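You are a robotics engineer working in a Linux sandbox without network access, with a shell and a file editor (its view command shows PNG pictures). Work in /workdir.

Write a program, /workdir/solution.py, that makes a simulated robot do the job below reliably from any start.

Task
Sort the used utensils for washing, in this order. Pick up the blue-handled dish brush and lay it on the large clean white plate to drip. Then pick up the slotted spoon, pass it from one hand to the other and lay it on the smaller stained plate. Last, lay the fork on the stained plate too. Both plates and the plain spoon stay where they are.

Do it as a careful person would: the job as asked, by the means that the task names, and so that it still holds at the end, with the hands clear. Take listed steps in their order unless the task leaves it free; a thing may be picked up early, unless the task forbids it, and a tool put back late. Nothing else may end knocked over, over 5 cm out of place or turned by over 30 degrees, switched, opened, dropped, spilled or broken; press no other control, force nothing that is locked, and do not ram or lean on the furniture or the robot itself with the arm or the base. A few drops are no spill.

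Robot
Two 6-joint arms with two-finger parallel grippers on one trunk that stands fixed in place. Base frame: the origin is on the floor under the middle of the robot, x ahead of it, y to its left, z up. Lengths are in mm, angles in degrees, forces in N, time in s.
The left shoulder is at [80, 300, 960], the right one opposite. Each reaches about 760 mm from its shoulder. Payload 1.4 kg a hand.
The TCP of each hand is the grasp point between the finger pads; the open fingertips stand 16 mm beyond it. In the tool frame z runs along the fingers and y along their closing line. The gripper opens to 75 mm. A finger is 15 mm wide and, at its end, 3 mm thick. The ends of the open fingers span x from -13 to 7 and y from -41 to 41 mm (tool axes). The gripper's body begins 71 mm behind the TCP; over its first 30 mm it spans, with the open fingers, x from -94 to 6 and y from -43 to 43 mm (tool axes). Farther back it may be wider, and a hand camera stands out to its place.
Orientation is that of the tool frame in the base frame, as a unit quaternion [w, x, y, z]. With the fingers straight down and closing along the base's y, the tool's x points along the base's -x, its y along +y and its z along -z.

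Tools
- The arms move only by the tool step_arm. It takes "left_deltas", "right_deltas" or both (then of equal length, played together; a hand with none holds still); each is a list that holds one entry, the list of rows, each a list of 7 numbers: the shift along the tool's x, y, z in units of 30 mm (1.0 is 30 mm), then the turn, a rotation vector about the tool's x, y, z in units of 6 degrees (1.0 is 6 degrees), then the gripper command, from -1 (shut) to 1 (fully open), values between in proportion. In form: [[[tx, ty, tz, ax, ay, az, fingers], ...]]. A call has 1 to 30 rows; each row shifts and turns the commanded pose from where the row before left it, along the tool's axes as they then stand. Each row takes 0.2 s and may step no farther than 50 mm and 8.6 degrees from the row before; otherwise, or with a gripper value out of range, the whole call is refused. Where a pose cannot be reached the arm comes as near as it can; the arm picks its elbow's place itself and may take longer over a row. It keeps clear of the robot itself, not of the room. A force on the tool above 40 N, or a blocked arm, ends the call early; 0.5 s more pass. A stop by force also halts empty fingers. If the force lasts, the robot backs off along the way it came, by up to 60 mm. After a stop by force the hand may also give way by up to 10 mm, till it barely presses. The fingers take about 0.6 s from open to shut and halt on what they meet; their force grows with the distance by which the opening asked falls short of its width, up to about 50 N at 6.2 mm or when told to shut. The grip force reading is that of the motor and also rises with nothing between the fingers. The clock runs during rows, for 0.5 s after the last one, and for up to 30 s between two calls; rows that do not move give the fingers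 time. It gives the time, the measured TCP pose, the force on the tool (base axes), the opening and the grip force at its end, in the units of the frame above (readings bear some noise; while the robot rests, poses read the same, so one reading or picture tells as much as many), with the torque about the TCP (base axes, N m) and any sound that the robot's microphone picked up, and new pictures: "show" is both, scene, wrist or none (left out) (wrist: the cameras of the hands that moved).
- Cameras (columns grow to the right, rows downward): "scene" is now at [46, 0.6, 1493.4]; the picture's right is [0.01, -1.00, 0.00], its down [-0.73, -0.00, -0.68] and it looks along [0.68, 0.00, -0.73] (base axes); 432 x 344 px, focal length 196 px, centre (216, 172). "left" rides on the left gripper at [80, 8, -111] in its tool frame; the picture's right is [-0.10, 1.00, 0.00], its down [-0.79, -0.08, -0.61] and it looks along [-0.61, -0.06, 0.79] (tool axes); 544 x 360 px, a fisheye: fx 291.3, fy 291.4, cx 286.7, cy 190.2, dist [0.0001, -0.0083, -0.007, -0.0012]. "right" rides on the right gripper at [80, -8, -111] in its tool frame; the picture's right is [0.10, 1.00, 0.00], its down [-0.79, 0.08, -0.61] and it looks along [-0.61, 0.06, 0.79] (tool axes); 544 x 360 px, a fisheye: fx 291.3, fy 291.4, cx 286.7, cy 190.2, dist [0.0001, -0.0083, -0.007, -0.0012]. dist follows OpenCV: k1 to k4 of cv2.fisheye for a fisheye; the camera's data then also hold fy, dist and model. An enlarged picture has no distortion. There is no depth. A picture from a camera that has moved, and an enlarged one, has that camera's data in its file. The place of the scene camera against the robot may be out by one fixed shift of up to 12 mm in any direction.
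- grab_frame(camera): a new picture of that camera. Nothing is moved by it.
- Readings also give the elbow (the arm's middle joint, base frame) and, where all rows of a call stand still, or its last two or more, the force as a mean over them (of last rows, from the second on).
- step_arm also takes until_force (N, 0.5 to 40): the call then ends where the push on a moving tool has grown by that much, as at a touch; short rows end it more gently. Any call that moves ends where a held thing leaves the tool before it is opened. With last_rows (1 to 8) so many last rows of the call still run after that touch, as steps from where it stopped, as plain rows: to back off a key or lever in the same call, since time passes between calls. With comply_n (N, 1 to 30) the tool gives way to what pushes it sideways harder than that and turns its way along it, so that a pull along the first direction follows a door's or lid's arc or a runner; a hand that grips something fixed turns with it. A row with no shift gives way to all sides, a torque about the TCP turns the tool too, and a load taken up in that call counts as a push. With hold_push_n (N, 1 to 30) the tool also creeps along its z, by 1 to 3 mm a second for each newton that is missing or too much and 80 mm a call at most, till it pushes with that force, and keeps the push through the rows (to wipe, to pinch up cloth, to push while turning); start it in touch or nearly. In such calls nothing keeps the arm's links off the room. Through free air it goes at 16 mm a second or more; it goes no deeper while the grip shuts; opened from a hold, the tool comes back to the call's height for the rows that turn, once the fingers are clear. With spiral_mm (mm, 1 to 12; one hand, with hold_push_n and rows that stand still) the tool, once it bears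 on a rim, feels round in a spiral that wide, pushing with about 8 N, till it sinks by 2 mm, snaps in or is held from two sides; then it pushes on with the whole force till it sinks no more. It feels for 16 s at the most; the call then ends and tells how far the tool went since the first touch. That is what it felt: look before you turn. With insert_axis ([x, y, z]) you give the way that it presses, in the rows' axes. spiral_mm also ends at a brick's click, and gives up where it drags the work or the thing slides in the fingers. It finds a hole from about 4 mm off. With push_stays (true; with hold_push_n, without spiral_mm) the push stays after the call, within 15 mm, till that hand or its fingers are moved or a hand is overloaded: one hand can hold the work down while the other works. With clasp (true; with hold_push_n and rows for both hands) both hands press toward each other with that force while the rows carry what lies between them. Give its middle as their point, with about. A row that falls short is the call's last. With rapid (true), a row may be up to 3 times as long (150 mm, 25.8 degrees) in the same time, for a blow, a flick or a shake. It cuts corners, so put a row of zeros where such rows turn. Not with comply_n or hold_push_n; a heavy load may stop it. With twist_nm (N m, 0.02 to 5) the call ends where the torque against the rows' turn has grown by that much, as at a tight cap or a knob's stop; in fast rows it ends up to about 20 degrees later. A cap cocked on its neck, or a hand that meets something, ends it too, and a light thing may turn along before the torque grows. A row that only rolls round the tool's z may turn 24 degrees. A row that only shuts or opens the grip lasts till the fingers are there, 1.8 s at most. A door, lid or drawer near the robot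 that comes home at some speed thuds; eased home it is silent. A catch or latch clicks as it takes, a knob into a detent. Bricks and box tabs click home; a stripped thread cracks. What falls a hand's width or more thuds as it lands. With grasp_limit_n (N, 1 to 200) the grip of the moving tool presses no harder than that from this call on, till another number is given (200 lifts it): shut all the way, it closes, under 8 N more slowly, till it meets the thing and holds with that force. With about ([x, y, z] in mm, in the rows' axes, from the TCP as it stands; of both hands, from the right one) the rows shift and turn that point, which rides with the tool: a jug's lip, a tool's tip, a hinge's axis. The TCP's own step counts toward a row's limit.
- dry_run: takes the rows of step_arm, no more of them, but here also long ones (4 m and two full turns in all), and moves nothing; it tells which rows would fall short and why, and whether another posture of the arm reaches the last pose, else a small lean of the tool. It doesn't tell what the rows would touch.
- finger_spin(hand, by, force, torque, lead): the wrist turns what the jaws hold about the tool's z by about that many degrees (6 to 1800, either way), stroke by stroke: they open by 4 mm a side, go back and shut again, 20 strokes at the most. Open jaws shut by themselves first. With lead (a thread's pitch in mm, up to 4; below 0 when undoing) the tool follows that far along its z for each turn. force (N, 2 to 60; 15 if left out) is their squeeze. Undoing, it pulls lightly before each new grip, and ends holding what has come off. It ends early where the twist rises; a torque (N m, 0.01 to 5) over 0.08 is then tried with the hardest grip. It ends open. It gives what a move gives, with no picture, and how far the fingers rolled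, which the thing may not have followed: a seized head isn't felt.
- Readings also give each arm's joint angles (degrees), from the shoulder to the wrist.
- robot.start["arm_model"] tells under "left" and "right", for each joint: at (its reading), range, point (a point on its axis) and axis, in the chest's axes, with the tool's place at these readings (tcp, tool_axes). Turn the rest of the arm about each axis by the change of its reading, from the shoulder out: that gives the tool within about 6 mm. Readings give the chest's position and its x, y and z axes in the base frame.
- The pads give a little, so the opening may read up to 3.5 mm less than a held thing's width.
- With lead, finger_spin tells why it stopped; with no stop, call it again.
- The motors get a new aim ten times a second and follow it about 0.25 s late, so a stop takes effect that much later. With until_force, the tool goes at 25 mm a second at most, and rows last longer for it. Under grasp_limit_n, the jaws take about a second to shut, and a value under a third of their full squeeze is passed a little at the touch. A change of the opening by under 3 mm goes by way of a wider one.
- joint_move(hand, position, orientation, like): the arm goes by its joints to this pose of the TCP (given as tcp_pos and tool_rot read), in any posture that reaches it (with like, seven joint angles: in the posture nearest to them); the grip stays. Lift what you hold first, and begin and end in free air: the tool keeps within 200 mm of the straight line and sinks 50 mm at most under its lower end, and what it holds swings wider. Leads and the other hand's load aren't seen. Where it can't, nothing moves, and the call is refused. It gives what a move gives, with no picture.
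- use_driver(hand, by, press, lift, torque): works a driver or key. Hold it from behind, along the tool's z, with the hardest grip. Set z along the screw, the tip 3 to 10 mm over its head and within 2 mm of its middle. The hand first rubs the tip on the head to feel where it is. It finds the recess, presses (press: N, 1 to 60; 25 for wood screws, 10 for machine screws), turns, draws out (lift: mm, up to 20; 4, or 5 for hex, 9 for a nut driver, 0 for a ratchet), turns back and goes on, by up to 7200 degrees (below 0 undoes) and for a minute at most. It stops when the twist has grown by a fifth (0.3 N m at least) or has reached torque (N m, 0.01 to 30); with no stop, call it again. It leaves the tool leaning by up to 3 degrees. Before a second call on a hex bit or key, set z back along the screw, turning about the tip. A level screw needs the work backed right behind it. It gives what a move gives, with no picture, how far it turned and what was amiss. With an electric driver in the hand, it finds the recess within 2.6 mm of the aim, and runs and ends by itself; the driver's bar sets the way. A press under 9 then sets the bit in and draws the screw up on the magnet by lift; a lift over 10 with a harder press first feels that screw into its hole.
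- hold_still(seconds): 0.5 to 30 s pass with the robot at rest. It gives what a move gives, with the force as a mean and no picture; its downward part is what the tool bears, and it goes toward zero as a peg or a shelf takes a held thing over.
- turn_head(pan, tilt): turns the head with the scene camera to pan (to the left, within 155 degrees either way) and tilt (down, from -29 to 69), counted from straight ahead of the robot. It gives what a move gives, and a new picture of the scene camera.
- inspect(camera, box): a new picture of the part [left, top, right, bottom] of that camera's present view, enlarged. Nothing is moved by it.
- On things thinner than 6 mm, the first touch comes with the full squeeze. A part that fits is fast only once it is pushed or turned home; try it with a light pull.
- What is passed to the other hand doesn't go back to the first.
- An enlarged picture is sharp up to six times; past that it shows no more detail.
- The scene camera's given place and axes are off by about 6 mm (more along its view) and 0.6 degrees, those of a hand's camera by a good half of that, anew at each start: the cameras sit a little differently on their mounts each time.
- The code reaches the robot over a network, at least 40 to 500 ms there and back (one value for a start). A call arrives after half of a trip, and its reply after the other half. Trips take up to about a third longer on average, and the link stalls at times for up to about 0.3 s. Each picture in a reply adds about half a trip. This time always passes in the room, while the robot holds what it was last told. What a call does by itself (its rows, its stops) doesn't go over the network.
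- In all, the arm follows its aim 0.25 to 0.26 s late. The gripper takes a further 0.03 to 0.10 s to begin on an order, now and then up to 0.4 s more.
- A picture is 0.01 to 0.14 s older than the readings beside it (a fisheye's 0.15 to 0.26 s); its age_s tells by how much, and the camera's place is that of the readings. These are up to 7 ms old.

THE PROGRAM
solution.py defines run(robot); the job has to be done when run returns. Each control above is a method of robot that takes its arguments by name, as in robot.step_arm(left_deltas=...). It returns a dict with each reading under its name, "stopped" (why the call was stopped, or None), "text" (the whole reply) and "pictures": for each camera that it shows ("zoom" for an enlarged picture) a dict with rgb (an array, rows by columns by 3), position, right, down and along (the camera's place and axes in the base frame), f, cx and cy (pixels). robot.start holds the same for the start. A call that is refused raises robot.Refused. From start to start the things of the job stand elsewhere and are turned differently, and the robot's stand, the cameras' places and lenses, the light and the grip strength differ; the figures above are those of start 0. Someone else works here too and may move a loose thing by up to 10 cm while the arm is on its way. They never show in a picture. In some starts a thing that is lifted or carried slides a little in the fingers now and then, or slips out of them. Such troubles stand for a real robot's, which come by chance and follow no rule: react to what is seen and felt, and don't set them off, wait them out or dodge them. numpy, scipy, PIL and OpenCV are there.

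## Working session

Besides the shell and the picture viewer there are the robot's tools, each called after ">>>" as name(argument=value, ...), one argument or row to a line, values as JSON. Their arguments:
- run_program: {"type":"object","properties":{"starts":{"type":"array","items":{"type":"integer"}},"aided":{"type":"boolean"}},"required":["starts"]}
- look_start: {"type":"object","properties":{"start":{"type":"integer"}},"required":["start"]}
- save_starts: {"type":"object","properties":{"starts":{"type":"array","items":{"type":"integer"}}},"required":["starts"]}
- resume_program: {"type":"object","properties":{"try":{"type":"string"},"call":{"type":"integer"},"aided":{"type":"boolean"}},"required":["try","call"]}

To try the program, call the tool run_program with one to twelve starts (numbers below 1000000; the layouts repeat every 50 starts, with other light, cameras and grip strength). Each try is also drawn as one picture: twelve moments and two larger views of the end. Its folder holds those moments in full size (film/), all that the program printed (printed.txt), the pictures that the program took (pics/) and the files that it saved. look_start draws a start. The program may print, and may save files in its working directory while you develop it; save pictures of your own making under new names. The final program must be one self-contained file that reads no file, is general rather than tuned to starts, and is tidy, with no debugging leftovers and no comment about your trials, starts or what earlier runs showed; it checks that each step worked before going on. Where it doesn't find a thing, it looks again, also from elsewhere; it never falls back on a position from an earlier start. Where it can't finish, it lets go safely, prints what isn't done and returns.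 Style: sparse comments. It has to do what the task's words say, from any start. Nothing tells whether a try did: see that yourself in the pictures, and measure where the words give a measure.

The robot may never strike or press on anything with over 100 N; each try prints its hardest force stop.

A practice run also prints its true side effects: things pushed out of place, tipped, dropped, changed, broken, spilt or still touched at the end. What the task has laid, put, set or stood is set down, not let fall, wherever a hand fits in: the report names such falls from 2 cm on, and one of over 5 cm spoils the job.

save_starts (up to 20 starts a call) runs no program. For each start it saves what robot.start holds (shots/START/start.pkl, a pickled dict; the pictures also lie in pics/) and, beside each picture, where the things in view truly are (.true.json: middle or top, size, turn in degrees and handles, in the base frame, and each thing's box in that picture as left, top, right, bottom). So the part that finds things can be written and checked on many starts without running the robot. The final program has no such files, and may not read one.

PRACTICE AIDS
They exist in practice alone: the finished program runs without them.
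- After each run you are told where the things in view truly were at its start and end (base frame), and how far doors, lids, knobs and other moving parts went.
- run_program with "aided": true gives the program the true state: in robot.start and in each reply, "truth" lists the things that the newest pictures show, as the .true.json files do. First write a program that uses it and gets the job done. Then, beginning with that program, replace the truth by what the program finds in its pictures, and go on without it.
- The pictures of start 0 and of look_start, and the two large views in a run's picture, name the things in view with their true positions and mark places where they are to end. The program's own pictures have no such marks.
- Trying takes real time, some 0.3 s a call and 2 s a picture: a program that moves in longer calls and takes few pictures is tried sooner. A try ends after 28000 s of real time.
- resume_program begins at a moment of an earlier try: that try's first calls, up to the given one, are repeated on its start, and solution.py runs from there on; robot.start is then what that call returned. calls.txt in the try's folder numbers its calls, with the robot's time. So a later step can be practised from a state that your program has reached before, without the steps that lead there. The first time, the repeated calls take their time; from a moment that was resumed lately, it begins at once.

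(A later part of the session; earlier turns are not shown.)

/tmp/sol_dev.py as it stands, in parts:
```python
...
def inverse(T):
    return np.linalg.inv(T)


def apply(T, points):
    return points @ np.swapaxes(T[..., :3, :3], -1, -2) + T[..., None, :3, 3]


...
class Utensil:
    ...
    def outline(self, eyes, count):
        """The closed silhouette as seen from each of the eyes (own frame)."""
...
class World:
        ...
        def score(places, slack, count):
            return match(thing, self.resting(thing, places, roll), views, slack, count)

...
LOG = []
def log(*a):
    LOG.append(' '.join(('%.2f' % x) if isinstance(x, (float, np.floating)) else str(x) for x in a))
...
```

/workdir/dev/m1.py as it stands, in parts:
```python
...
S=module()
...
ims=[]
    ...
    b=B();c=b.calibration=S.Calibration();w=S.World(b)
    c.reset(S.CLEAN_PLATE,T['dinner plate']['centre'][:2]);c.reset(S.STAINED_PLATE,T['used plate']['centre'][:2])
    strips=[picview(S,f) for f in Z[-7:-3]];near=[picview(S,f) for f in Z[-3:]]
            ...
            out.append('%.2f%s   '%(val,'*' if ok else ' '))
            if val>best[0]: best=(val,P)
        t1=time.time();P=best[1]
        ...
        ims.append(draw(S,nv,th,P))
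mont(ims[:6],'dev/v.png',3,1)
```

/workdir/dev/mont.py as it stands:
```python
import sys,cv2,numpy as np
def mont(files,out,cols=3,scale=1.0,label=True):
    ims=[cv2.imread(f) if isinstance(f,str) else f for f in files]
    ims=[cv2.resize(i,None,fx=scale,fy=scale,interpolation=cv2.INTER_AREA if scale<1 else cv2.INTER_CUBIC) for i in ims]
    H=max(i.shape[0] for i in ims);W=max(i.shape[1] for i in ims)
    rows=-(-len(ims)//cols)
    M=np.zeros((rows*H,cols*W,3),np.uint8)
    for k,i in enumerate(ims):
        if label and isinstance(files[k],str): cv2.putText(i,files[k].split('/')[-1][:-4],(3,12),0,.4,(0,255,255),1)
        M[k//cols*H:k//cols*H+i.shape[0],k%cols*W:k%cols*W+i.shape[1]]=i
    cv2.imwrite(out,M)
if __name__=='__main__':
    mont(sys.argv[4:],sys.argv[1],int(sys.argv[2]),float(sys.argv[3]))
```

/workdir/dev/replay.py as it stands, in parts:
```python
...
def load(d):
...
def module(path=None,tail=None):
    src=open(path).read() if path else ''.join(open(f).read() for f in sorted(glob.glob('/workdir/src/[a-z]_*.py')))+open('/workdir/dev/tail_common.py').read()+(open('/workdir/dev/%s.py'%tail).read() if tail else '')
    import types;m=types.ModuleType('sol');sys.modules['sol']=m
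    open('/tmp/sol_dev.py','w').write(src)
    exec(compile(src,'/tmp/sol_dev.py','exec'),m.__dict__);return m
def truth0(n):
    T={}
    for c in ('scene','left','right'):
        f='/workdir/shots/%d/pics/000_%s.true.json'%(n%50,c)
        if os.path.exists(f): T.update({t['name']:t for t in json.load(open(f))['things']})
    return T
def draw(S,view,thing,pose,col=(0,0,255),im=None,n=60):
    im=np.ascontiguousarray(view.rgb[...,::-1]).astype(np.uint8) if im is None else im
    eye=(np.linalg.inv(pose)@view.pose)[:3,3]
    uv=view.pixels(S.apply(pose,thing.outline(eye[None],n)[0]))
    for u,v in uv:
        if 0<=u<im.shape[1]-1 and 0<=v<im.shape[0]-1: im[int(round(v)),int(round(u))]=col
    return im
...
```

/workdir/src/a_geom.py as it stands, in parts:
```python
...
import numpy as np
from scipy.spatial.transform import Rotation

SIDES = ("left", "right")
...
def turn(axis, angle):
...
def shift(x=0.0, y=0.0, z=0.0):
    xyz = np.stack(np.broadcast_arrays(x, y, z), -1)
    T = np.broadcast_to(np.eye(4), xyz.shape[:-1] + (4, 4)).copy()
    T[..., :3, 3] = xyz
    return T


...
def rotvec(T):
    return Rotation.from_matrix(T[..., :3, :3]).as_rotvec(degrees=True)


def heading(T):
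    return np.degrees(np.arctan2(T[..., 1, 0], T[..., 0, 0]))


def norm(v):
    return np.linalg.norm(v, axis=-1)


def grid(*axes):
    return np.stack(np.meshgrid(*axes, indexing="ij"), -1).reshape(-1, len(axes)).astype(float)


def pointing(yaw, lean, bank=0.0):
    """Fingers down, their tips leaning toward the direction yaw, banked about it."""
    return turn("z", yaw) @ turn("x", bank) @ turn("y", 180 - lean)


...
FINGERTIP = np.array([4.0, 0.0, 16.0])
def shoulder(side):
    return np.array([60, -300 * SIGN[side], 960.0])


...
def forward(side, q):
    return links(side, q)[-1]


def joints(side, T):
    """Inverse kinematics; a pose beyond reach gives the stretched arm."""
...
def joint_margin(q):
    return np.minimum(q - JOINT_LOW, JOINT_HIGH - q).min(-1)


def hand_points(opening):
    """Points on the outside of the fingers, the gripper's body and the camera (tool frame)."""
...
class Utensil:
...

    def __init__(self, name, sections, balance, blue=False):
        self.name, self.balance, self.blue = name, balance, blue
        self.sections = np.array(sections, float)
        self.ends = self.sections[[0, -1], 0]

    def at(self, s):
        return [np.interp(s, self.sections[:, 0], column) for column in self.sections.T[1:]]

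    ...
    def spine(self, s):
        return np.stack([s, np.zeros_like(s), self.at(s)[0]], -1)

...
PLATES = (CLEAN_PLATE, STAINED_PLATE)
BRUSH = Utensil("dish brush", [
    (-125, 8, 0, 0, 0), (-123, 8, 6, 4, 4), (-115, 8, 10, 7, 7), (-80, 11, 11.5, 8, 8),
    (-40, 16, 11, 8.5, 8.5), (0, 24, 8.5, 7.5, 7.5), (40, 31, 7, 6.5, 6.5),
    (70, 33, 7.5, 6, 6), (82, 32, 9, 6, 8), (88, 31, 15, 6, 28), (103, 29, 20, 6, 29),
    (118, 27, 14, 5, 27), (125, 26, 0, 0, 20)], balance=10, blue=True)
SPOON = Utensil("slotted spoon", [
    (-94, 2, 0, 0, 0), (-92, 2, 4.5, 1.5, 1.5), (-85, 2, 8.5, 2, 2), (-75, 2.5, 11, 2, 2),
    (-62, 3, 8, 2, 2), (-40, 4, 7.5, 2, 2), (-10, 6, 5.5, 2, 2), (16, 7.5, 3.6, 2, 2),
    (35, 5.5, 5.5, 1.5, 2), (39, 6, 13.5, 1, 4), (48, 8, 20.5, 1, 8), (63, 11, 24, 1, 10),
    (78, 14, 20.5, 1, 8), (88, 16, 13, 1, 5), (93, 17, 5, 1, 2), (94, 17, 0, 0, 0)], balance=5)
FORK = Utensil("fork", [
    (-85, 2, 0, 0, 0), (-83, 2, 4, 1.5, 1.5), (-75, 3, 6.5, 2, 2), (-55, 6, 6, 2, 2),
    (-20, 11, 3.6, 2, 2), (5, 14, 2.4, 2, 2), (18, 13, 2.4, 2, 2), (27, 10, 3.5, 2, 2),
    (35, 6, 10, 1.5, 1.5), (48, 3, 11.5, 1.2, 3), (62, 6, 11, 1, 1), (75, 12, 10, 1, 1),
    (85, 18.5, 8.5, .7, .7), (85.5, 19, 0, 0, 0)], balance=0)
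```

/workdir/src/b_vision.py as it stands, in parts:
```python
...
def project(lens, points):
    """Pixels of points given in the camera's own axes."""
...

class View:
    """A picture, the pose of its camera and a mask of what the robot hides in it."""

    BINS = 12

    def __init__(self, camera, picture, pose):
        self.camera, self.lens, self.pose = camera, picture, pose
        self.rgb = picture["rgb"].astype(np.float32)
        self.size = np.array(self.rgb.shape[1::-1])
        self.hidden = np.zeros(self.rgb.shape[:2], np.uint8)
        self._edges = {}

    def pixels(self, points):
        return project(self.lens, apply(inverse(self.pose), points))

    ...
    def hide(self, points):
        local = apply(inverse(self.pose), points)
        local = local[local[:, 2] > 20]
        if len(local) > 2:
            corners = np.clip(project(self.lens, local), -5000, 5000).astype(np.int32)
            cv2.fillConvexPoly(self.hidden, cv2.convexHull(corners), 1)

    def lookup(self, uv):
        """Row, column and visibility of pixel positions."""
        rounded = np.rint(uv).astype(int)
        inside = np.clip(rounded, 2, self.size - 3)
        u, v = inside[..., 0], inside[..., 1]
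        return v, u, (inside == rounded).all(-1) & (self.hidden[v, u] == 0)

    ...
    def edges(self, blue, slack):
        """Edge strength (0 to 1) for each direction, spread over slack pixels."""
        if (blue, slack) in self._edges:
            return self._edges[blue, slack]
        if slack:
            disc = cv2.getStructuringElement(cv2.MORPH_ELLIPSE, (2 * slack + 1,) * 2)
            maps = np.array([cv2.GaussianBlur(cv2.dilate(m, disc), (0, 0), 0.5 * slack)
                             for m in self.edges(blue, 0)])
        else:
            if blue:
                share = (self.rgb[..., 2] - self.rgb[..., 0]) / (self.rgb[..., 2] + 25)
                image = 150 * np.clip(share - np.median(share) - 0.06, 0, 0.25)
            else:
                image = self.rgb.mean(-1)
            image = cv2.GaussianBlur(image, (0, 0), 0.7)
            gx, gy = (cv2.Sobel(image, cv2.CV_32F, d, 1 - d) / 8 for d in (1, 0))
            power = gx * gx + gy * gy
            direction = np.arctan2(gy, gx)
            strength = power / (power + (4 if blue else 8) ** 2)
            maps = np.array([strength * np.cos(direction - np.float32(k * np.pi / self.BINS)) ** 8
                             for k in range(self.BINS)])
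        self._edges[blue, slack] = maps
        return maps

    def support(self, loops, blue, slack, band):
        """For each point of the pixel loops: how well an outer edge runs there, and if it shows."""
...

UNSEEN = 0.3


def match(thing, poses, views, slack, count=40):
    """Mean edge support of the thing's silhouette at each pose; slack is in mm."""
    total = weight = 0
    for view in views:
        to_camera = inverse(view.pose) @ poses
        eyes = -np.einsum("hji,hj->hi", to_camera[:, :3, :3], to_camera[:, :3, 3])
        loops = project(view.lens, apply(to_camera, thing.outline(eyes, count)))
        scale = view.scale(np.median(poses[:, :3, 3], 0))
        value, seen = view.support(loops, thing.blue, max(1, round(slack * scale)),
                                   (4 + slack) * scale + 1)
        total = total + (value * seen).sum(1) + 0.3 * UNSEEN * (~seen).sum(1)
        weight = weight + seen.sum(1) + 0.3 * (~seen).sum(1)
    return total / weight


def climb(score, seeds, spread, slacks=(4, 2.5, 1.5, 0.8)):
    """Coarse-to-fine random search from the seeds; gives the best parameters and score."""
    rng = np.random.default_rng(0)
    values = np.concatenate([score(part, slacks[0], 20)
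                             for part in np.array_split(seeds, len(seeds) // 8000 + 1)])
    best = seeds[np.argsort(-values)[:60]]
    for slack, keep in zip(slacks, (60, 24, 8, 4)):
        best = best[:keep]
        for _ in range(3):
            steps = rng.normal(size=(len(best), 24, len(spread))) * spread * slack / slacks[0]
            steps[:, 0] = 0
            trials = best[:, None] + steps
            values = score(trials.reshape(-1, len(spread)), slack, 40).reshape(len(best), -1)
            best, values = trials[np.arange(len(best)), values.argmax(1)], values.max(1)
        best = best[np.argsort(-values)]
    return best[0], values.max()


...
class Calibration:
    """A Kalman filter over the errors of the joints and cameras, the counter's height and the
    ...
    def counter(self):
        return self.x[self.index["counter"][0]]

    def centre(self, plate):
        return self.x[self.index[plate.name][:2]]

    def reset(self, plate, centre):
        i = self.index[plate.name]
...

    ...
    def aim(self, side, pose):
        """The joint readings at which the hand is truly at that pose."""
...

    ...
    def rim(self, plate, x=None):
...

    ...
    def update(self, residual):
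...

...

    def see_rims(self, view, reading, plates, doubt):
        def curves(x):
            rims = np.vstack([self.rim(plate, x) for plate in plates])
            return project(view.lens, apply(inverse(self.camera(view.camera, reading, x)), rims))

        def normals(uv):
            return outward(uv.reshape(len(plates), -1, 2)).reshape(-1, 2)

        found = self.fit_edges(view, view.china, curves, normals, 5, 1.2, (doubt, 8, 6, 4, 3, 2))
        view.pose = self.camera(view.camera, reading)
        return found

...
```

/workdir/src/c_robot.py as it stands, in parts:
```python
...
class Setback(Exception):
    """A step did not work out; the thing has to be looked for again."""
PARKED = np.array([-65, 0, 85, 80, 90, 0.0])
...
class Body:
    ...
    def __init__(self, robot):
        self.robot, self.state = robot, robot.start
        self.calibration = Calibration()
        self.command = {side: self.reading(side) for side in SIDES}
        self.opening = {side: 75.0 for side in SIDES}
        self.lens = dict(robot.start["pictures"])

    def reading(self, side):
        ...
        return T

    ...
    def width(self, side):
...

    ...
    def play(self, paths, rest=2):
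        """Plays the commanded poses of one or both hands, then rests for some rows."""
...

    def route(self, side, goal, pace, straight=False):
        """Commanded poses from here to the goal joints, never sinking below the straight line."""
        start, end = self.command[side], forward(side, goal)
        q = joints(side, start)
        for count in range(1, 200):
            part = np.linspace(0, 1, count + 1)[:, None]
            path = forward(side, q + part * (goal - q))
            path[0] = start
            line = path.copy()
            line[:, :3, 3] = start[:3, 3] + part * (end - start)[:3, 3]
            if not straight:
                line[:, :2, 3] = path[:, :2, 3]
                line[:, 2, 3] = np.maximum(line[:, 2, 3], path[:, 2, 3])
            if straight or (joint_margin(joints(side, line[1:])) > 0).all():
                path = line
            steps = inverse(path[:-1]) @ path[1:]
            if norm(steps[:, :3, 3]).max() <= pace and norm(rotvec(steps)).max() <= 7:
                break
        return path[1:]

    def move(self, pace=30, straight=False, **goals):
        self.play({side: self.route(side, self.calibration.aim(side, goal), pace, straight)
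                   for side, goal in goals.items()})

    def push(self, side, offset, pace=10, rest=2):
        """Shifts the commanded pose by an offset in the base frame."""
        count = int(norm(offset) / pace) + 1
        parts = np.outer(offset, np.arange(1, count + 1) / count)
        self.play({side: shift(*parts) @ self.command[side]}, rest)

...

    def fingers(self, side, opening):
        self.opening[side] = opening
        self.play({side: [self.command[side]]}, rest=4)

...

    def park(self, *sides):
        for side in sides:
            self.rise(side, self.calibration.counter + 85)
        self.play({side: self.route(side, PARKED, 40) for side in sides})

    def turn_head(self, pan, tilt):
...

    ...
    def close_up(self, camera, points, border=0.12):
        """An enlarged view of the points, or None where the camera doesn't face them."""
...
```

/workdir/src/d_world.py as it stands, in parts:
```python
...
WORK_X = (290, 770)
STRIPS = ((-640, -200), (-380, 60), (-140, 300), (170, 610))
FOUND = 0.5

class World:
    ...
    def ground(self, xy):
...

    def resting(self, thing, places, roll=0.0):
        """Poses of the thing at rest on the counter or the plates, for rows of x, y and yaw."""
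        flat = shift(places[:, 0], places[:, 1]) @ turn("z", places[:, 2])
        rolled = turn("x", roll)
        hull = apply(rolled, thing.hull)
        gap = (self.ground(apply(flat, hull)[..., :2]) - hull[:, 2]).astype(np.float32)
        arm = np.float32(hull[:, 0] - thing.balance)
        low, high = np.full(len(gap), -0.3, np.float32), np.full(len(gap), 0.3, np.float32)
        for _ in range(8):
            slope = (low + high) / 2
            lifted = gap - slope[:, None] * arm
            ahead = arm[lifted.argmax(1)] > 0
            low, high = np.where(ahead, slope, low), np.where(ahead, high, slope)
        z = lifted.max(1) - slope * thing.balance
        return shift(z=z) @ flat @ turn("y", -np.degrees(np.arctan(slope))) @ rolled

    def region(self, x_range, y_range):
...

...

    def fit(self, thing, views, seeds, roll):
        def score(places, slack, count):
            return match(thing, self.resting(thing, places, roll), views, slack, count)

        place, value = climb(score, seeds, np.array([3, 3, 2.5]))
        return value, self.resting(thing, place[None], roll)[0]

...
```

View /workdir/dev/v.png

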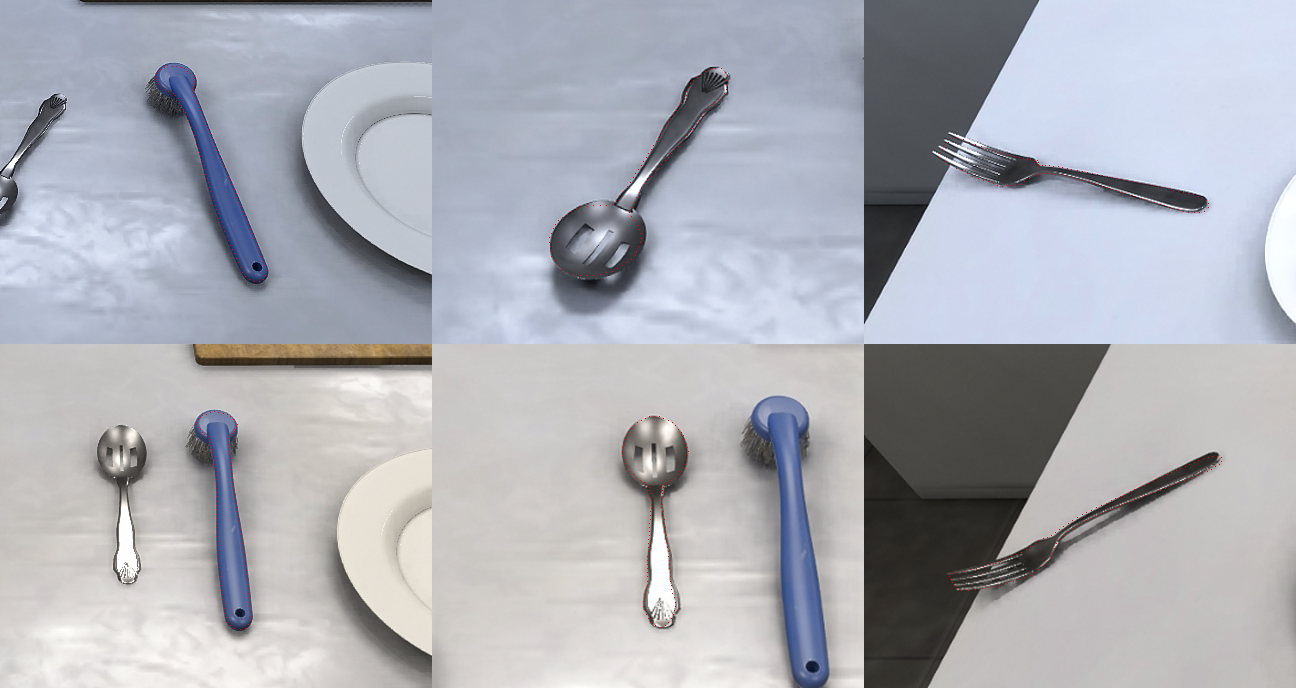

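```bash
cd /workdir; python3 - <<'EOF'
import re
p='src/b_vision.py';s=open(p).read()
old=s[s.index("            image = cv2.GaussianBlur(image, (0, 0), 0.7)\n"):s.index("            maps = np.array([strength")]
new='''            (gx, gy), soft = gradients(image, 0.7), np.hypot(*gradients(image, 3))
            power = np.maximum(np.hypot(gx, gy) - soft, 0) ** 2
            direction = np.arctan2(gy, gx)
            strength = power / (power + (2 if blue else 4) ** 2)
'''
s=s.replace(old,new)
s=s.replace('''class View:
    """A picture''','''def gradients(image, blur):
    image = cv2.GaussianBlur(image, (0, 0), blur)
    return [cv2.Sobel(image, cv2.CV_32F, d, 1 - d) / 8 for d in (1, 0)]


class View:
    """A picture''')
old=s[s.index("def match("):s.index("def climb(")]
new='''def match(thing, poses, views, slack, count=41):
    """Edge support of the thing's silhouette at each pose, weak stretches counting most."""
    total = weight = 0
    for view in views:
        to_camera = inverse(view.pose) @ poses
        eyes = -np.einsum("hji,hj->hi", to_camera[:, :3, :3], to_camera[:, :3, 3])
        loops = project(view.lens, apply(to_camera, thing.outline(eyes, count)))
        scale = view.scale(np.median(poses[:, :3, 3], 0))
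        value, seen = view.support(loops, thing.blue, max(1, round(slack * scale)),
                                   (4 + slack) * scale + 1)
        value, seen = (np.roll(a, count // 8, 1).reshape(len(poses), 8, -1) for a in (value, seen))
        share = np.where(seen, 1, 0.15)
        stretches = (np.where(seen, value, UNSEEN) * share).sum(2) / share.sum(2)
        total = total + ((1 - stretches) ** 2 * share.sum(2)).sum(1)
        weight = weight + share.sum((1, 2))
    return 1 - np.sqrt(total / weight)


'''
s=s.replace(old,new).replace("score(part, slacks[0], 20)","score(part, slacks[0], 21)").replace("slack, 40).reshape","slack, 41).reshape")
open(p,'w').write(s)
EOF
time python3 dev/m1.py 0 3 4 5 7 | cut -c1-70
```

```text
0 dish brush     0.83*    0.80*    0.06     0.14     near 0.68 (array(
0 slotted spoon  0.58     0.68*    0.70*    0.45     near 0.50 (array(
0 fork           0.49     0.52     0.50     0.86*    near 0.76 (array(
3 dish brush        -     0.66*    0.28        -     near 0.59 (array(
3 slotted spoon  0.36     0.82*    0.79*    0.44     near 0.74 (array(
3 fork           0.75     0.64     0.65     0.80*    near 0.71 (array(
4 dish brush     0.40     0.71*       -        -     near 0.66 (array(
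4 slotted spoon  0.70     0.80*    0.75*    0.45     near 0.69 (array(
4 fork           0.75     0.64     0.64     0.75*    near 0.60 (array(
5 dish brush        -     0.74*    0.74*       -     near 0.65 (array(
5 slotted spoon  0.60     0.80*    0.80*    0.38     near 0.74 (array(
5 fork           0.46     0.62     0.53     0.67*    near 0.65 (array(
7 dish brush        -     0.81     0.78        -     near 0.70 (array(
7 slotted spoon  0.71     0.82*    0.79*    0.56     near 0.71 (array(
7 fork           0.72     0.65     0.65     0.78*    near 0.77 (array(
real	1m21.791s
user	1m18.422s
sys	0m2.820s
```

```bash
cd /workdir; python3 - <<'EOF'
s=open('dev/m1.py').read()
s=s.replace("            if val>best[0]","            if not ok and val>0.58 and th is not S.BRUSH: bad.append(draw(S,v,th,P,n=150))\n            if val>best[0]").replace("ims=[]","ims=[];bad=[]").replace("mont(ims[:6],'dev/v.png',3,1)","mont(bad[:9],'dev/v.png',3,1)")
open('dev/m1.py','w').write(s)
EOF
python3 dev/m1.py 3 4 | cut -c1-70
```

```text
3 dish brush        -     0.66*    0.28        -     near 0.59 (array(
3 slotted spoon  0.36     0.82*    0.79*    0.44     near 0.74 (array(
3 fork           0.75     0.64     0.65     0.80*    near 0.71 (array(
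4 dish brush     0.40     0.71*       -        -     near 0.66 (array(
4 slotted spoon  0.70     0.80*    0.75*    0.45     near 0.69 (array(
4 fork           0.75     0.64     0.64     0.75*    near 0.60 (array(
```

View /workdir/dev/v.png

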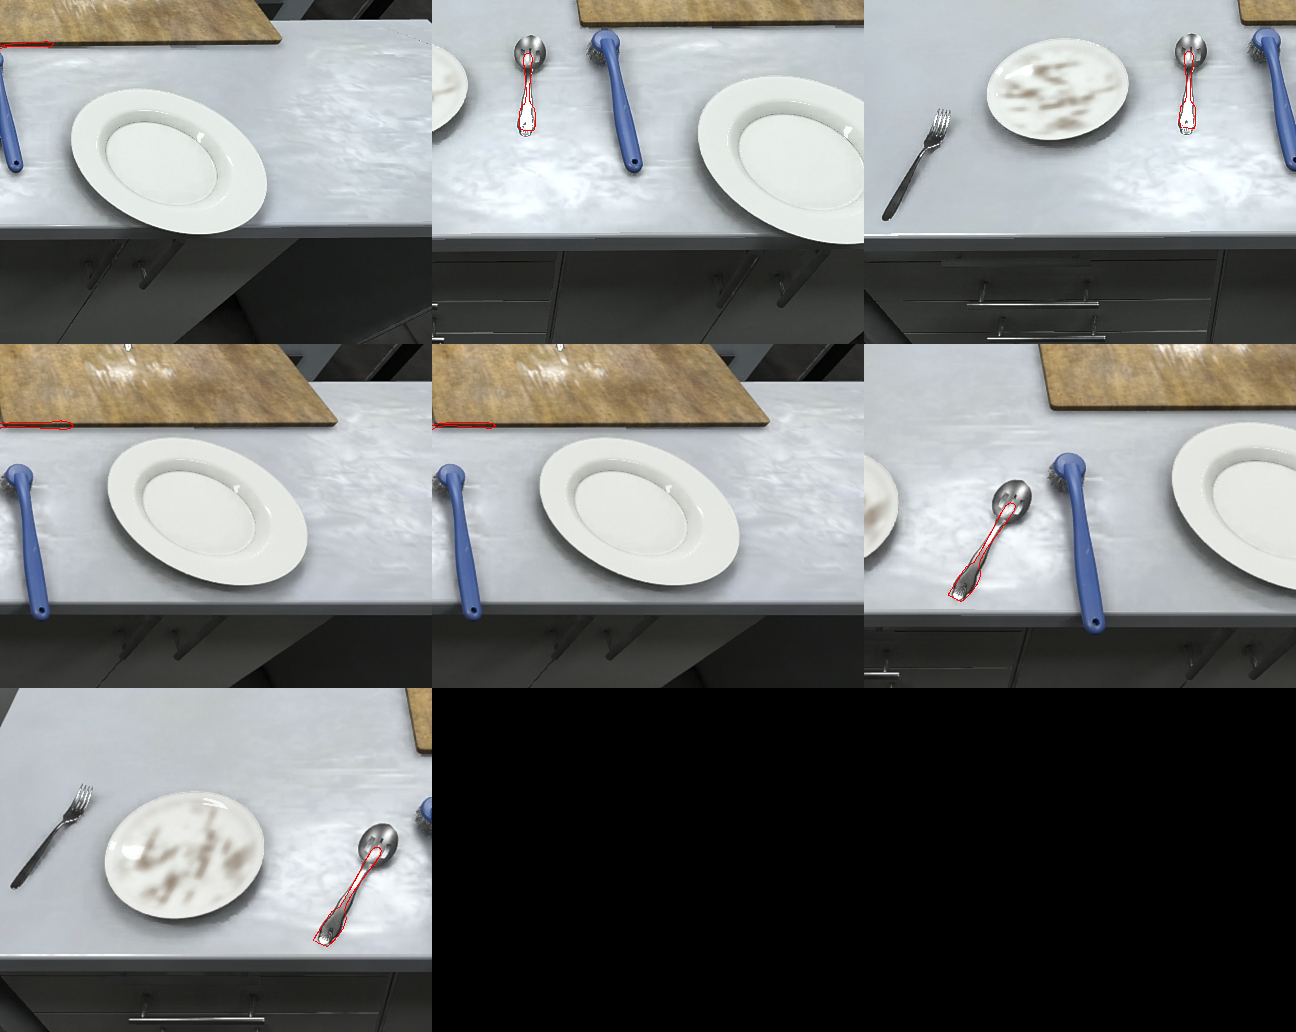

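```bash
cd /workdir; python3 - <<'EOF'
p='src/b_vision.py';s=open(p).read()
s=s.replace("def match(thing, poses, views, slack, count=41):","def match(thing, poses, views, slack, count):")
s=s.replace("share = np.where(seen, 1, 0.15)","share = np.where(seen, 1, view.hidden_weight)")
s=s.replace("        self._edges = {}\n","        self.hidden_weight = 0.15\n        self._edges = {}\n")
s=s.replace("UNSEEN = 0.3","UNSEEN = 0.25")
s=s.replace('''    def see_rims(self''','''    def feel_counter(self, side, reading, opening):
        def residual(x):
            lowest = apply(self.hand(side, reading, x), hand_points(opening))[:, 2].min()
            return (lowest - x[self.index["counter"]]) / 1.5

        self.update(residual)

    def see_rims(self''')
open(p,'w').write(s)

p='src/c_robot.py';s=open(p).read()
old=s[s.index("    def route("):s.index("    def push(")]
new='''    def route(self, side, goal, pace, straight=False):
        """Commanded poses from here to the goal joints, along which nothing dips."""
        start, end = self.command[side], forward(side, goal)
        q, points = joints(side, start), np.vstack([hand_points(20), self.load[side]])
        for count in range(1, 200):
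            part = np.linspace(0, 1, count + 1)
            path = forward(side, q + part[:, None] * (goal - q))
            path[0] = start
            line = path.copy()
            if straight:
                line[:, :3, 3] = start[:3, 3] + part[:, None] * (end - start)[:3, 3]
            else:
                low = apply(path, points)[..., 2].min(1)
                line[:, 2, 3] += np.maximum(low[0] + part * (low[-1] - low[0]) - low, 0)
            reached = joint_margin(joints(side, line)) > 0
            path[reached] = line[reached]
            steps = inverse(path[:-1]) @ path[1:]
            if norm(steps[:, :3, 3]).max() <= pace and norm(rotvec(steps)).max() <= pace / 5:
                break
        return path[1:]

    def move(self, pace=30, straight=False, **goals):
        self.play({side: self.route(side, self.calibration.aim(side, goal), pace, straight)
                   for side, goal in goals.items()})

'''
s=s.replace(old,new)
s=s.replace("self.route(side, PARKED, 40)","self.route(side, PARKED, 38)")
s=s.replace("        self.lens = dict(","        self.load = {side: np.zeros((0, 3)) for side in SIDES}\n        self.lens = dict(")
old=s[s.index("    def fingers("):s.index("    def park(")]
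new='''    def lower(self, side, gap, beyond, step):
        """Feels down for a touch expected gap mm below; true if the hand was held up."""
        limit = self.reading(side)[2, 3] - gap - beyond
        if gap > 7:
            self.push(side, np.array([0, 0, 6 - gap]), pace=6, rest=1)
        heights = [self.reading(side)[2, 3]]
        while heights[-1] > limit and len(heights) < gap / step + 14:
            self.push(side, np.array([0, 0, -step]), rest=1)
            heights.append(self.reading(side)[2, 3])
            if len(heights) > 2 and heights[-3] - heights[-1] < 0.7 * step:
                return True
        return False

    def fingers(self, side, opening):
        self.opening[side] = opening
        self.play({side: [self.command[side]]}, rest=4)

    def raised(self, side, pose, rise):
        """The pose that much higher, drawn in where the reach demands it."""
        inward = shoulder(side)[:2] - pose[:2, 3]
        back = np.arange(0, 120, 3.0)
        goals = shift(*np.outer(inward / norm(inward), back), rise) @ pose
        return goals[np.argmax(np.minimum(self.margin(side, goals), 1.5) - 1e-3 * back)]

    def rise(self, side, height, pace=12):
        """Lifts the hand till nothing of it or its load is lower than that over the counter."""
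        hand = self.hand(side)
        points = apply(hand, np.vstack([hand_points(self.width(side)), self.load[side]]))
        missing = self.calibration.counter + height - points[:, 2].min()
        if missing > 3:
            self.move(pace, True, **{side: self.raised(side, hand, missing)})

'''
s=s.replace(old,new).replace("self.rise(side, self.calibration.counter + 85)","self.rise(side, 70, 20)")
open(p,'w').write(s)

p='src/d_world.py';s=open(p).read()
s=s.replace('''    def resting(self, thing, places, roll=0.0):
        """Poses of the thing at rest on the counter or the plates, for rows of x, y and yaw."""
        flat = shift(places[:, 0], places[:, 1]) @ turn("z", places[:, 2])
        rolled = turn("x", roll)
        hull = apply(rolled, thing.hull)
        gap = (self.ground(apply(flat, hull)[..., :2]) - hull[:, 2]).astype(np.float32)
        arm = np.float32(hull[:, 0] - thing.balance)''','''    def resting(self, thing, places):
        """Poses of the thing at rest on counter or plates, for rows of x, y, yaw and roll."""
        flat = shift(places[:, 0], places[:, 1]) @ turn("z", places[:, 2])
        rolled = turn("x", places[:, 3])
        hull = apply(flat @ rolled, thing.hull)
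        gap = (self.ground(hull[..., :2]) - hull[..., 2]).astype(np.float32)
        arm = np.float32(thing.hull[:, 0] - thing.balance)''')
s=s[:s.index("    def fit(")]+'''    def scan(self, thing, views, spots, yaws, rolls):
        """The best fit of the thing at rest near any of the spots, as score and pose."""
        def score(places, slack, count):
            return match(thing, self.resting(thing, places), views, slack, count)

        for view, (other, pose) in product(views, self.poses.items()):
            if other is not thing:
                for part in np.array_split(other.hull.reshape(4, -1, 3), 8, axis=1):
                    view.hide(apply(pose, part.reshape(-1, 3)))
        middle = np.c_[spots, self.ground(spots) + thing.at(0)[0]]
        v, u, seen = views[0].lookup(views[0].pixels(middle))
        slack = max(2, round(5 * views[0].scale(middle.mean(0))))
        busy = views[0].edges(thing.blue, slack).max(0)[v, u] > 0.35
        spots = spots[np.where(seen, busy, views[0].hidden_weight < 1)]
        if not len(spots):
            return 0.0, None
        turns = grid(yaws, rolls)
        seeds = np.c_[np.repeat(spots, len(turns), 0), np.tile(turns, (len(spots), 1))]
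        place, value = climb(score, seeds, np.array([3, 3, 2.5, 4 * (len(rolls) > 1)]))
        return value, self.resting(thing, place[None])[0]

    def scan_near(self, thing, views, pose, reach, twist):
        steps = np.arange(-reach, reach + 1, 5)
        yaws = heading(pose) + np.arange(-twist, twist + 1, 5)
        return self.scan(thing, views, pose[:2, 3] + grid(steps, steps), yaws, [rolling(pose)])

    def confirm(self, thing, pose, reach=15, twist=10):
        """Fits the thing in a close-up from the head, near the pose."""
        around = apply(pose, thing.hull)[:, None] + grid([-reach, reach], [-reach, reach], [0])
        view = self.body.close_up("scene", around.reshape(-1, 3))
        if view is None:
            return 0.0, None
        view.hidden_weight = 1
        return self.scan_near(thing, [view], pose, reach, twist)

    def search(self, thing, rolls):
        """Searches the work area strip by strip."""
        best = (0.0, None)
        for strip in STRIPS:
            view = self.body.close_up("scene", self.region(WORK_X, strip), 0)
            if view is None:
                continue
            view.hidden_weight = 1
            spots = grid(np.arange(*WORK_X, 6), np.arange(*strip, 6))
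            value, pose = self.scan(thing, [view], spots, np.arange(0, 360, 6), rolls)
            if value > FOUND - 0.1:
                closer, pose = self.confirm(thing, pose)
                best = max(best, ((value + closer) / 2, pose), key=lambda fit: fit[0])
        return best

    def find(self, thing):
        """Looks where the thing was last, then everywhere, then with the head turned."""
        value, pose = 0.0, self.poses.pop(thing, None)
        if pose is not None:
            value, pose = self.confirm(thing, pose)
        if value < FOUND:
            value, pose = self.search(thing, [0])
        for pan in (0, 20, -20):
            if value < FOUND:
                self.body.turn_head(pan, HEAD_TILT + abs(pan) / 4)
                value, pose = self.search(thing, thing.rolls)
                self.body.turn_head(0, HEAD_TILT)
        log("find", thing.name, value)
        if value < FOUND:
            raise Setback(f"the {thing.name} is not to be seen")
        self.poses[thing] = pose
        return pose

    def in_air(self, thing, pose, views, pivot, spread):
        """Fits a held thing about the pose expected; spread holds three shifts and three turns."""
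        def poses(p):
            return (pose @ shift(*(pivot + p[:, :3]).T) @ turn("z", p[:, 5]) @ turn("y", p[:, 4])
                    @ turn("x", p[:, 3]) @ shift(*-pivot))

        def score(p, slack, count):
            return match(thing, poses(p), views, slack, count) - 0.006 * ((p / spread) ** 2).sum(1)

        seeds = np.random.default_rng(0).normal(size=(6000, 6)) * spread * 1.3
        best, value = climb(score, seeds, np.minimum(spread, 3))
        log("in_air", thing.name, value, best)
        return value, poses(best[None])[0]
'''
s=s.replace("FOUND = 0.5","HEAD_TILT = 50\nFOUND = 0.45")
open(p,'w').write(s)

p='src/a_geom.py';s=open(p).read()
s=s.replace('''def norm(v):''','''def rolling(T):
    return np.degrees(np.arctan2(T[..., 2, 1], T[..., 2, 2]))


def norm(v):''')
s=s.replace("from scipy.spatial.transform","from scipy.spatial import cKDTree\nfrom scipy.spatial.transform")
s=s.replace('''    def __init__(self, name, sections, balance, blue=False):
        self.name, self.balance, self.blue = name, balance, blue''','''    def __init__(self, name, sections, balance, blue=False, rolls=(0, 180)):
        self.name, self.balance, self.blue, self.rolls = name, balance, blue, rolls''')
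s=s.replace("balance=10, blue=True)","balance=10, blue=True, rolls=(0, 70, -70, 180))")
open(p,'w').write(s)
EOF
cat > src/e_plan.py <<'EOF'


# ---------------------------------------------------------------- choosing poses

CARRY = 50
GRIP_STATIONS = {BRUSH: ((0, 0), (-20, 2), (-40, 6), (-60, 14), (20, 3), (40, 8), (60, 16)),
                 SPOON: ((-60, 0), (-72, 3), (-50, 3), (14, 0), (24, 3)),
                 FORK: ((-25, 0), (-40, 2), (-55, 6), (-10, 2), (10, 6), (28, 8))}
USUAL_LEAN = {BRUSH: 15, SPOON: 38, FORK: 20}
BITE = 14


@dataclass
class Grip:
    """The hand's pose in the frame of the thing, and the station that it holds."""
    hand: np.ndarray
    station: float
    opening: float


def hand_at(points, yaw, lean, depth):
    """Hand poses whose fingertips reach depth mm below the points."""
    T = pointing(yaw, lean)
    tips = points + T[..., :3, 2] * (depth / np.cos(np.radians(lean)))[..., None]
    return shift(*tips.T) @ T @ shift(*-FINGERTIP)


class Planner:
    def __init__(self, world):
        self.world, self.body, self.calibration = world, world.body, world.calibration

    def strain(self, side, hands):
        """A cost that grows toward the joints' limits."""
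        margin = self.body.margin(side, hands)
        return 1.5 * np.maximum(8 - margin, 0) + 40 * np.maximum(2 - margin, 0)

    def clearance(self, points, thing, rims=True):
        """For each set of points, its distance from the other utensils and the plates' rims."""
        cloud = [apply(pose, other.hull) for other, pose in self.world.poses.items()
                 if other is not thing]
        cloud += [self.calibration.rim(plate) for plate in PLATES if rims]
        if not cloud:
            return np.full(len(points), 50.0)
        return np.minimum(cKDTree(np.vstack(cloud)).query(points)[0].min(1), 50)

    def grips(self, thing, side):
        """Ways to take the thing where it lies, the best first."""
        pose, stations = self.world.poses[thing], np.array(GRIP_STATIONS[thing], float)
        pick, flip, lean, skew = grid(range(len(stations)), [0, 180], np.arange(0, 48, 3),
                                      [0, -6, 6, -12, 12, -20, 20, -28, 28]).T
        station, cost = stations[pick.astype(int)].T
        points = apply(pose, thing.spine(station))
        depth = np.minimum(points[:, 2] - self.world.ground(points[:, :2]), BITE)
        hands = hand_at(points, heading(pose) + flip + skew, lean, depth)
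        opening = 2 * thing.at(station)[1] + 26 + 0.3 * abs(skew)
        outside = apply(hands, np.array([hand_points(o) for o in opening]))
        cost = (cost + 0.3 * abs(lean - USUAL_LEAN[thing]) + 0.8 * abs(skew)
                + self.strain(side, hands) + 0.3 * self.strain(side, shift(z=15) @ hands)
                + 3 * np.maximum(14 - self.clearance(outside, thing), 0))
        if thing is SPOON:
            cost += 1e3 * ((station > 0) != (flip > 0)) + 1e3 * (lean < 30)
        for i in np.argsort(cost)[:80]:
            if cost[i] < 150:
                log("grip", thing.name, "s", station[i], "flip", flip[i], "lean", lean[i], "skew", skew[i], "cost", cost[i])
                yield hands[i], station[i], opening[i], flip[i], skew[i]

    def laying(self, thing, side, grip, roll, plate, aside):
        """The cheapest way to lay the held thing across the plate: cost, hand and thing poses."""
        yaw, across, along = grid(np.arange(0, 360, 5), aside, [0, -8, 8, -16, 16]).T
        flat = shift(*self.calibration.centre(plate)) @ turn("z", yaw) @ shift(along, across)
        poses = self.world.resting(thing, np.c_[flat[:, :2, 3], yaw, np.full(len(yaw), roll)])
        outside = apply(poses @ grip.hand, hand_points(2 * thing.at(grip.station)[1] + 14))
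        lift = np.maximum((self.world.ground(outside[..., :2]) - outside[..., 2]).max(1), 0)
        hands = shift(z=lift) @ poses @ grip.hand
        points = np.concatenate([outside, apply(poses, thing.hull)], 1)
        q = joints(side, hands)
        cost = (self.strain(side, hands) + 0.3 * self.strain(side, shift(z=35) @ hands)
                + 0.4 * abs(along) + 0.5 * abs(abs(across) - abs(aside[0])) + 0.3 * lift
                + 0.05 * norm(q[:, 4:] - [90, 0])
                + 4 * np.maximum(12 - self.clearance(points, thing, rims=False), 0))
        i = cost.argmin()
        return cost[i], hands[i], poses[i]

    def passing(self, grip, roll):
        """The cheapest way to offer the spoon to the left hand: cost, spoon pose, left grip."""
        station = 16.0 if grip.station < 0 else -64.0
        middle_x = min(self.calibration.centre(plate)[0] for plate in PLATES)
        x, y, yaw, lean = grid(middle_x + np.arange(-100, 41, 20), np.arange(-140, 61, 20),
                               np.arange(60, 121, 10), [34, 38, 42]).T
        flip = 180 * (station < 0)
        rolled = turn("x", roll)
        height = self.calibration.counter + CARRY - apply(rolled, SPOON.hull)[:, 2].min()
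        poses = (shift(x, y, height) @ turn("z", yaw + flip) @ rolled
                 @ shift(-(station + grip.station) / 2))
        points = apply(poses, SPOON.spine(np.array([station])))[:, 0]
        takers = hand_at(points, yaw + 180, lean, np.full(len(x), 9.0))
        givers = poses @ grip.hand
        way = turn("z", yaw)[:, None, :3, 0]
        gap = ((apply(takers, hand_points(20)) * way).sum(2).min(1)
               - (apply(givers, hand_points(20)) * way).sum(2).max(1))
        below = apply(poses, SPOON.hull)
        cost = (self.strain("right", givers) + self.strain("left", takers)
                + self.strain("left", shift(z=30) @ takers) + 2 * np.maximum(30 - gap, 0)
                + 0.15 * np.maximum(middle_x - x, 0) + 0.1 * abs(yaw - 90) + 0.3 * abs(lean - 38)
                + 10 * (self.world.ground(below[..., :2]) > self.calibration.counter).mean(1)
                + 0.01 * abs(y))
        i = cost.argmin()
        log("passing", x[i], y[i], yaw[i], lean[i], "gap", gap[i], "cost", cost[i])
        opening = 2 * SPOON.at(station)[1] + 34
        return cost[i], poses[i], Grip(inverse(poses[i]) @ takers[i], station, opening)
EOF
cat > dev/p1.py <<'EOF'
import sys,time;sys.path.insert(0,'dev')
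from replay import *
S=module()
class B(S.Body):
    def __init__(s): s.calibration=S.Calibration();s.calibration.x[s.calibration.index['counter']]=868
for n in range(40):
    T=truth0(n)
    if len([k for k in ('dish brush','slotted spoon','fork','dinner plate','used plate') if k in T])<5: print(n,'missing',list(T));continue
    b=B();c=b.calibration;w=S.World(b);P=S.Planner(w)
    c.reset(S.CLEAN_PLATE,T['dinner plate']['centre'][:2]);c.reset(S.STAINED_PLATE,T['used plate']['centre'][:2])
    for name,th in (('dish brush',S.BRUSH),('slotted spoon',S.SPOON),('fork',S.FORK)):
        w.poses[th]=w.resting(th,np.array([[*T[name]['centre'][:2],T[name]['yaw'],0]]))[0]
    out=[]
    for th,side,plate,aside in ((S.BRUSH,'right',S.CLEAN_PLATE,[0]),(S.SPOON,'right',S.STAINED_PLATE,[18,-18]),(S.FORK,'left',S.STAINED_PLATE,[20,-20,26,-26,32,-32])):
        S.LOG.clear();o='none'
        for k,(hand,s,op,flip,skew) in enumerate(P.grips(th,side)):
            o=' '.join(S.LOG[-1].split()[-9::2]).replace('.00','')
            g=S.Grip(S.inverse(w.poses[th])@hand@S.turn('z',0),s,op);sd=side
            if th is S.SPOON:
                cost,pose,g=P.passing(g,0);sd='left';o+=' |'+' '.join(S.LOG[-1].split()[1:]).replace('.00','')
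            cost,h,pose=P.laying(th,sd,g,0,plate,aside);o+=' lay %.0f'%cost
            if cost<40: w.poses[th]=pose;break
        out.append(o+(' k%d'%k if k else ''))
    print(n,' || '.join(out))
EOF
time python3 dev/p1.py
```

```text
0 0 0 15 0 0 lay 2 || 14 180 39 0 0.30 |518 0 90 42 gap 22.21 cost 16.79 lay 1 || -25 0 21 0 0.59 lay 3
1 0 0 33 0 5.97 lay 0 || -60 0 39 0 0.30 |507 -20 90 42 gap 24.08 cost 13.24 lay 0 || -25 180 21 0 0.30 lay 4
2 0 0 36 0 6.30 lay 0 || 14 180 45 0 3.28 |520 0 90 42 gap 33.49 cost 4.20 lay 1 || -25 180 21 0 0.30 lay 2
3 0 0 33 0 5.40 lay 0 || -60 0 39 0 0.30 |508 0 90 42 gap 24.08 cost 13.04 lay 0 || -25 0 33 0 3.90 lay 5 k16
4 0 0 15 0 0 lay 0 || -60 0 39 0 0.30 |489 -80 90 42 gap 24.08 cost 13.84 lay 0 || -25 0 21 0 0.30 lay 3
5 0 0 36 0 6.30 lay 0 || -60 0 39 0 0.30 |520 0 90 42 gap 24.08 cost 19.54 lay 0 || -25 0 21 0 0.30 lay 3
6 0 0 39 0 7.20 lay 0 || -60 0 39 0 0.30 |519 0 90 42 gap 24.08 cost 15.74 lay 0 || -25 180 21 0 0.30 lay 3
7 0 180 15 0 0 lay 0 || -60 0 39 0 0.30 |500 -60 90 42 gap 24.08 cost 15.94 lay 0 || -25 0 21 0 0.30 lay 3
8 0 180 30 0 4.50 lay 7 k2 || 14 180 39 0 0.30 |518 0 90 42 gap 22.21 cost 21.79 lay 1 || -25 0 21 0 0.30 lay 3
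9 0 0 36 0 6.30 lay 0 || -60 0 39 0 0.30 |500 -60 90 42 gap 24.08 cost 17.54 lay 0 || -25 180 24 0 1.20 lay 6 k2
10 0 0 15 0 0 lay 0 || -60 0 39 0 0.30 |429 -100 90 42 gap 24.08 cost 14.04 lay 0 || -25 180 21 0 0.30 lay 4
11 0 0 15 0 0 lay 0 || -60 0 39 0 0.30 |456 -60 90 42 gap 24.08 cost 13.64 lay 0 || -25 0 21 0 0.30 lay 3
12 0 180 27 0 3.60 lay 0 || -60 0 39 0 0.30 |512 -20 90 42 gap 24.08 cost 21.64 lay 0 || -25 0 21 0 0.30 lay 3
13 0 180 36 0 6.30 lay 0 || -60 0 39 0 0.30 |478 -60 90 42 gap 24.08 cost 13.64 lay 0 || -25 0 21 0 0.30 lay 3
14 0 0 21 0 1.80 lay 0 || -60 0 39 0 0.30 |467 -60 90 42 gap 24.08 cost 13.64 lay 0 || -25 0 21 0 0.30 lay 3
15 0 0 15 0 0 lay 0 || 14 180 39 0 0.30 |471 0 90 42 gap 22.21 cost 16.79 lay 1 || -25 0 21 0 0.30 lay 3
16 0 180 15 0 0 lay 0 || -60 0 39 0 0.30 |448 -80 90 42 gap 24.08 cost 13.84 lay 0 || -25 0 21 0 0.30 lay 3
17 0 180 15 0 0 lay 0 || -60 0 39 0 0.30 |444 0 90 42 gap 24.08 cost 13.04 lay 0 || -25 180 21 0 0.30 lay 3
18 0 0 33 0 5.40 lay 0 || 14 180 45 0 2.97 |530 40 90 42 gap 33.49 cost 10.96 lay 1 || -25 0 21 0 0.30 lay 4
19 0 0 30 0 4.50 lay 0 || -60 0 39 0 0.30 |497 0 90 42 gap 24.08 cost 13.04 lay 0 || -25 0 21 0 0.30 lay 3
20 0 180 27 0 3.60 lay 8 k4 || -60 0 39 0 0.30 |512 0 90 42 gap 24.08 cost 25.04 lay 0 || -25 0 21 0 0.30 lay 9
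21 0 0 15 0 0 lay 0 || 14 180 39 0 0.30 |479 0 90 42 gap 22.21 cost 16.79 lay 1 || -25 180 21 0 0.30 lay 2
22 0 0 15 0 0 lay 0 || -60 0 39 0 0.30 |436 -120 90 42 gap 24.08 cost 14.24 lay 0 || -25 0 21 0 0.30 lay 3
23 0 0 39 0 7.20 lay 0 || -60 0 39 0 0.30 |501 -40 90 42 gap 24.08 cost 13.94 lay 0 || -25 0 21 0 0.30 lay 3
24 0 0 15 0 0 lay 0 || 14 180 39 0 0.30 |428 0 90 42 gap 22.21 cost 16.79 lay 1 || -25 180 21 0 0.30 lay 2
25 0 0 42 0 8.10 lay 0 || -60 0 42 20 17.82 |487 0 80 42 gap 19.52 cost 38.16 lay 0 || -25 0 30 0 3.58 lay 14 k31
26 0 180 24 0 2.70 lay 31 k3 || 14 180 39 0 0.30 |523 0 90 42 gap 22.21 cost 16.87 lay 1 || -25 180 21 0 0.30 lay 2
27 0 180 33 0 5.40 lay 0 || 24 180 45 12 15.62 |511 -20 90 42 gap 39.12 cost 2.65 lay 1 || -25 0 21 0 0.30 lay 3
28 0 0 15 0 0 lay 0 || 14 180 39 0 0.30 |381 0 90 42 gap 22.21 cost 16.79 lay 1 || -25 180 21 0 0.30 lay 2
29 0 0 39 0 7.20 lay 0 || -60 0 39 0 0.30 |518 0 90 42 gap 24.08 cost 16.04 lay 0 || -25 0 30 0 3 lay 22 k10
30 0 0 36 0 6.30 lay 0 || -60 0 39 0 0.30 |505 -40 90 42 gap 24.08 cost 17.54 lay 0 || -25 180 24 0 1.20 lay 3
31 0 180 21 0 1.80 lay 0 || 14 180 39 0 0.30 |446 -60 90 42 gap 22.21 cost 17.39 lay 1 || -25 0 21 0 0.30 lay 3
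32 0 0 39 0 7.20 lay 0 || -60 0 39 0 0.30 |511 -20 90 42 gap 24.08 cost 15.24 lay 0 || -25 0 39 -6 10.50 lay 3
33 0 180 15 0 0 lay 0 || 14 180 39 0 0.30 |456 0 90 42 gap 22.21 cost 16.79 lay 1 || -25 0 21 0 0.30 lay 3
34 0 0 15 0 0 lay 0 || -60 0 39 0 0.30 |450 -120 90 42 gap 24.08 cost 14.24 lay 0 || -25 180 21 0 0.30 lay 4
35 0 0 36 0 6.30 lay 0 || -60 0 39 0 0.30 |505 -40 90 42 gap 24.08 cost 19.44 lay 0 || -25 0 33 0 4.37 lay 3
36 0 180 24 0 2.70 lay 0 || 14 180 39 0 0.30 |511 0 90 42 gap 22.21 cost 16.79 lay 1 || -25 180 24 0 1.20 lay 3 k2
37 0 0 36 0 6.30 lay 0 || -60 0 39 0 0.30 |513 -20 90 42 gap 24.08 cost 16.34 lay 0 || -25 0 21 0 0.30 lay 3
38 0 180 27 0 3.60 lay 0 || -60 0 39 0 0.30 |513 0 90 42 gap 24.08 cost 13.04 lay 0 || -25 180 21 0 0.30 lay 3
39 0 180 27 0 3.60 lay 8 k11 || -60 0 39 0 0.30 |504 -20 90 42 gap 24.08 cost 25.24 lay 0 || -25 180 39 0 5.70 lay 5 k30
real	0m55.220s
user	0m53.303s
sys	0m1.147s
```

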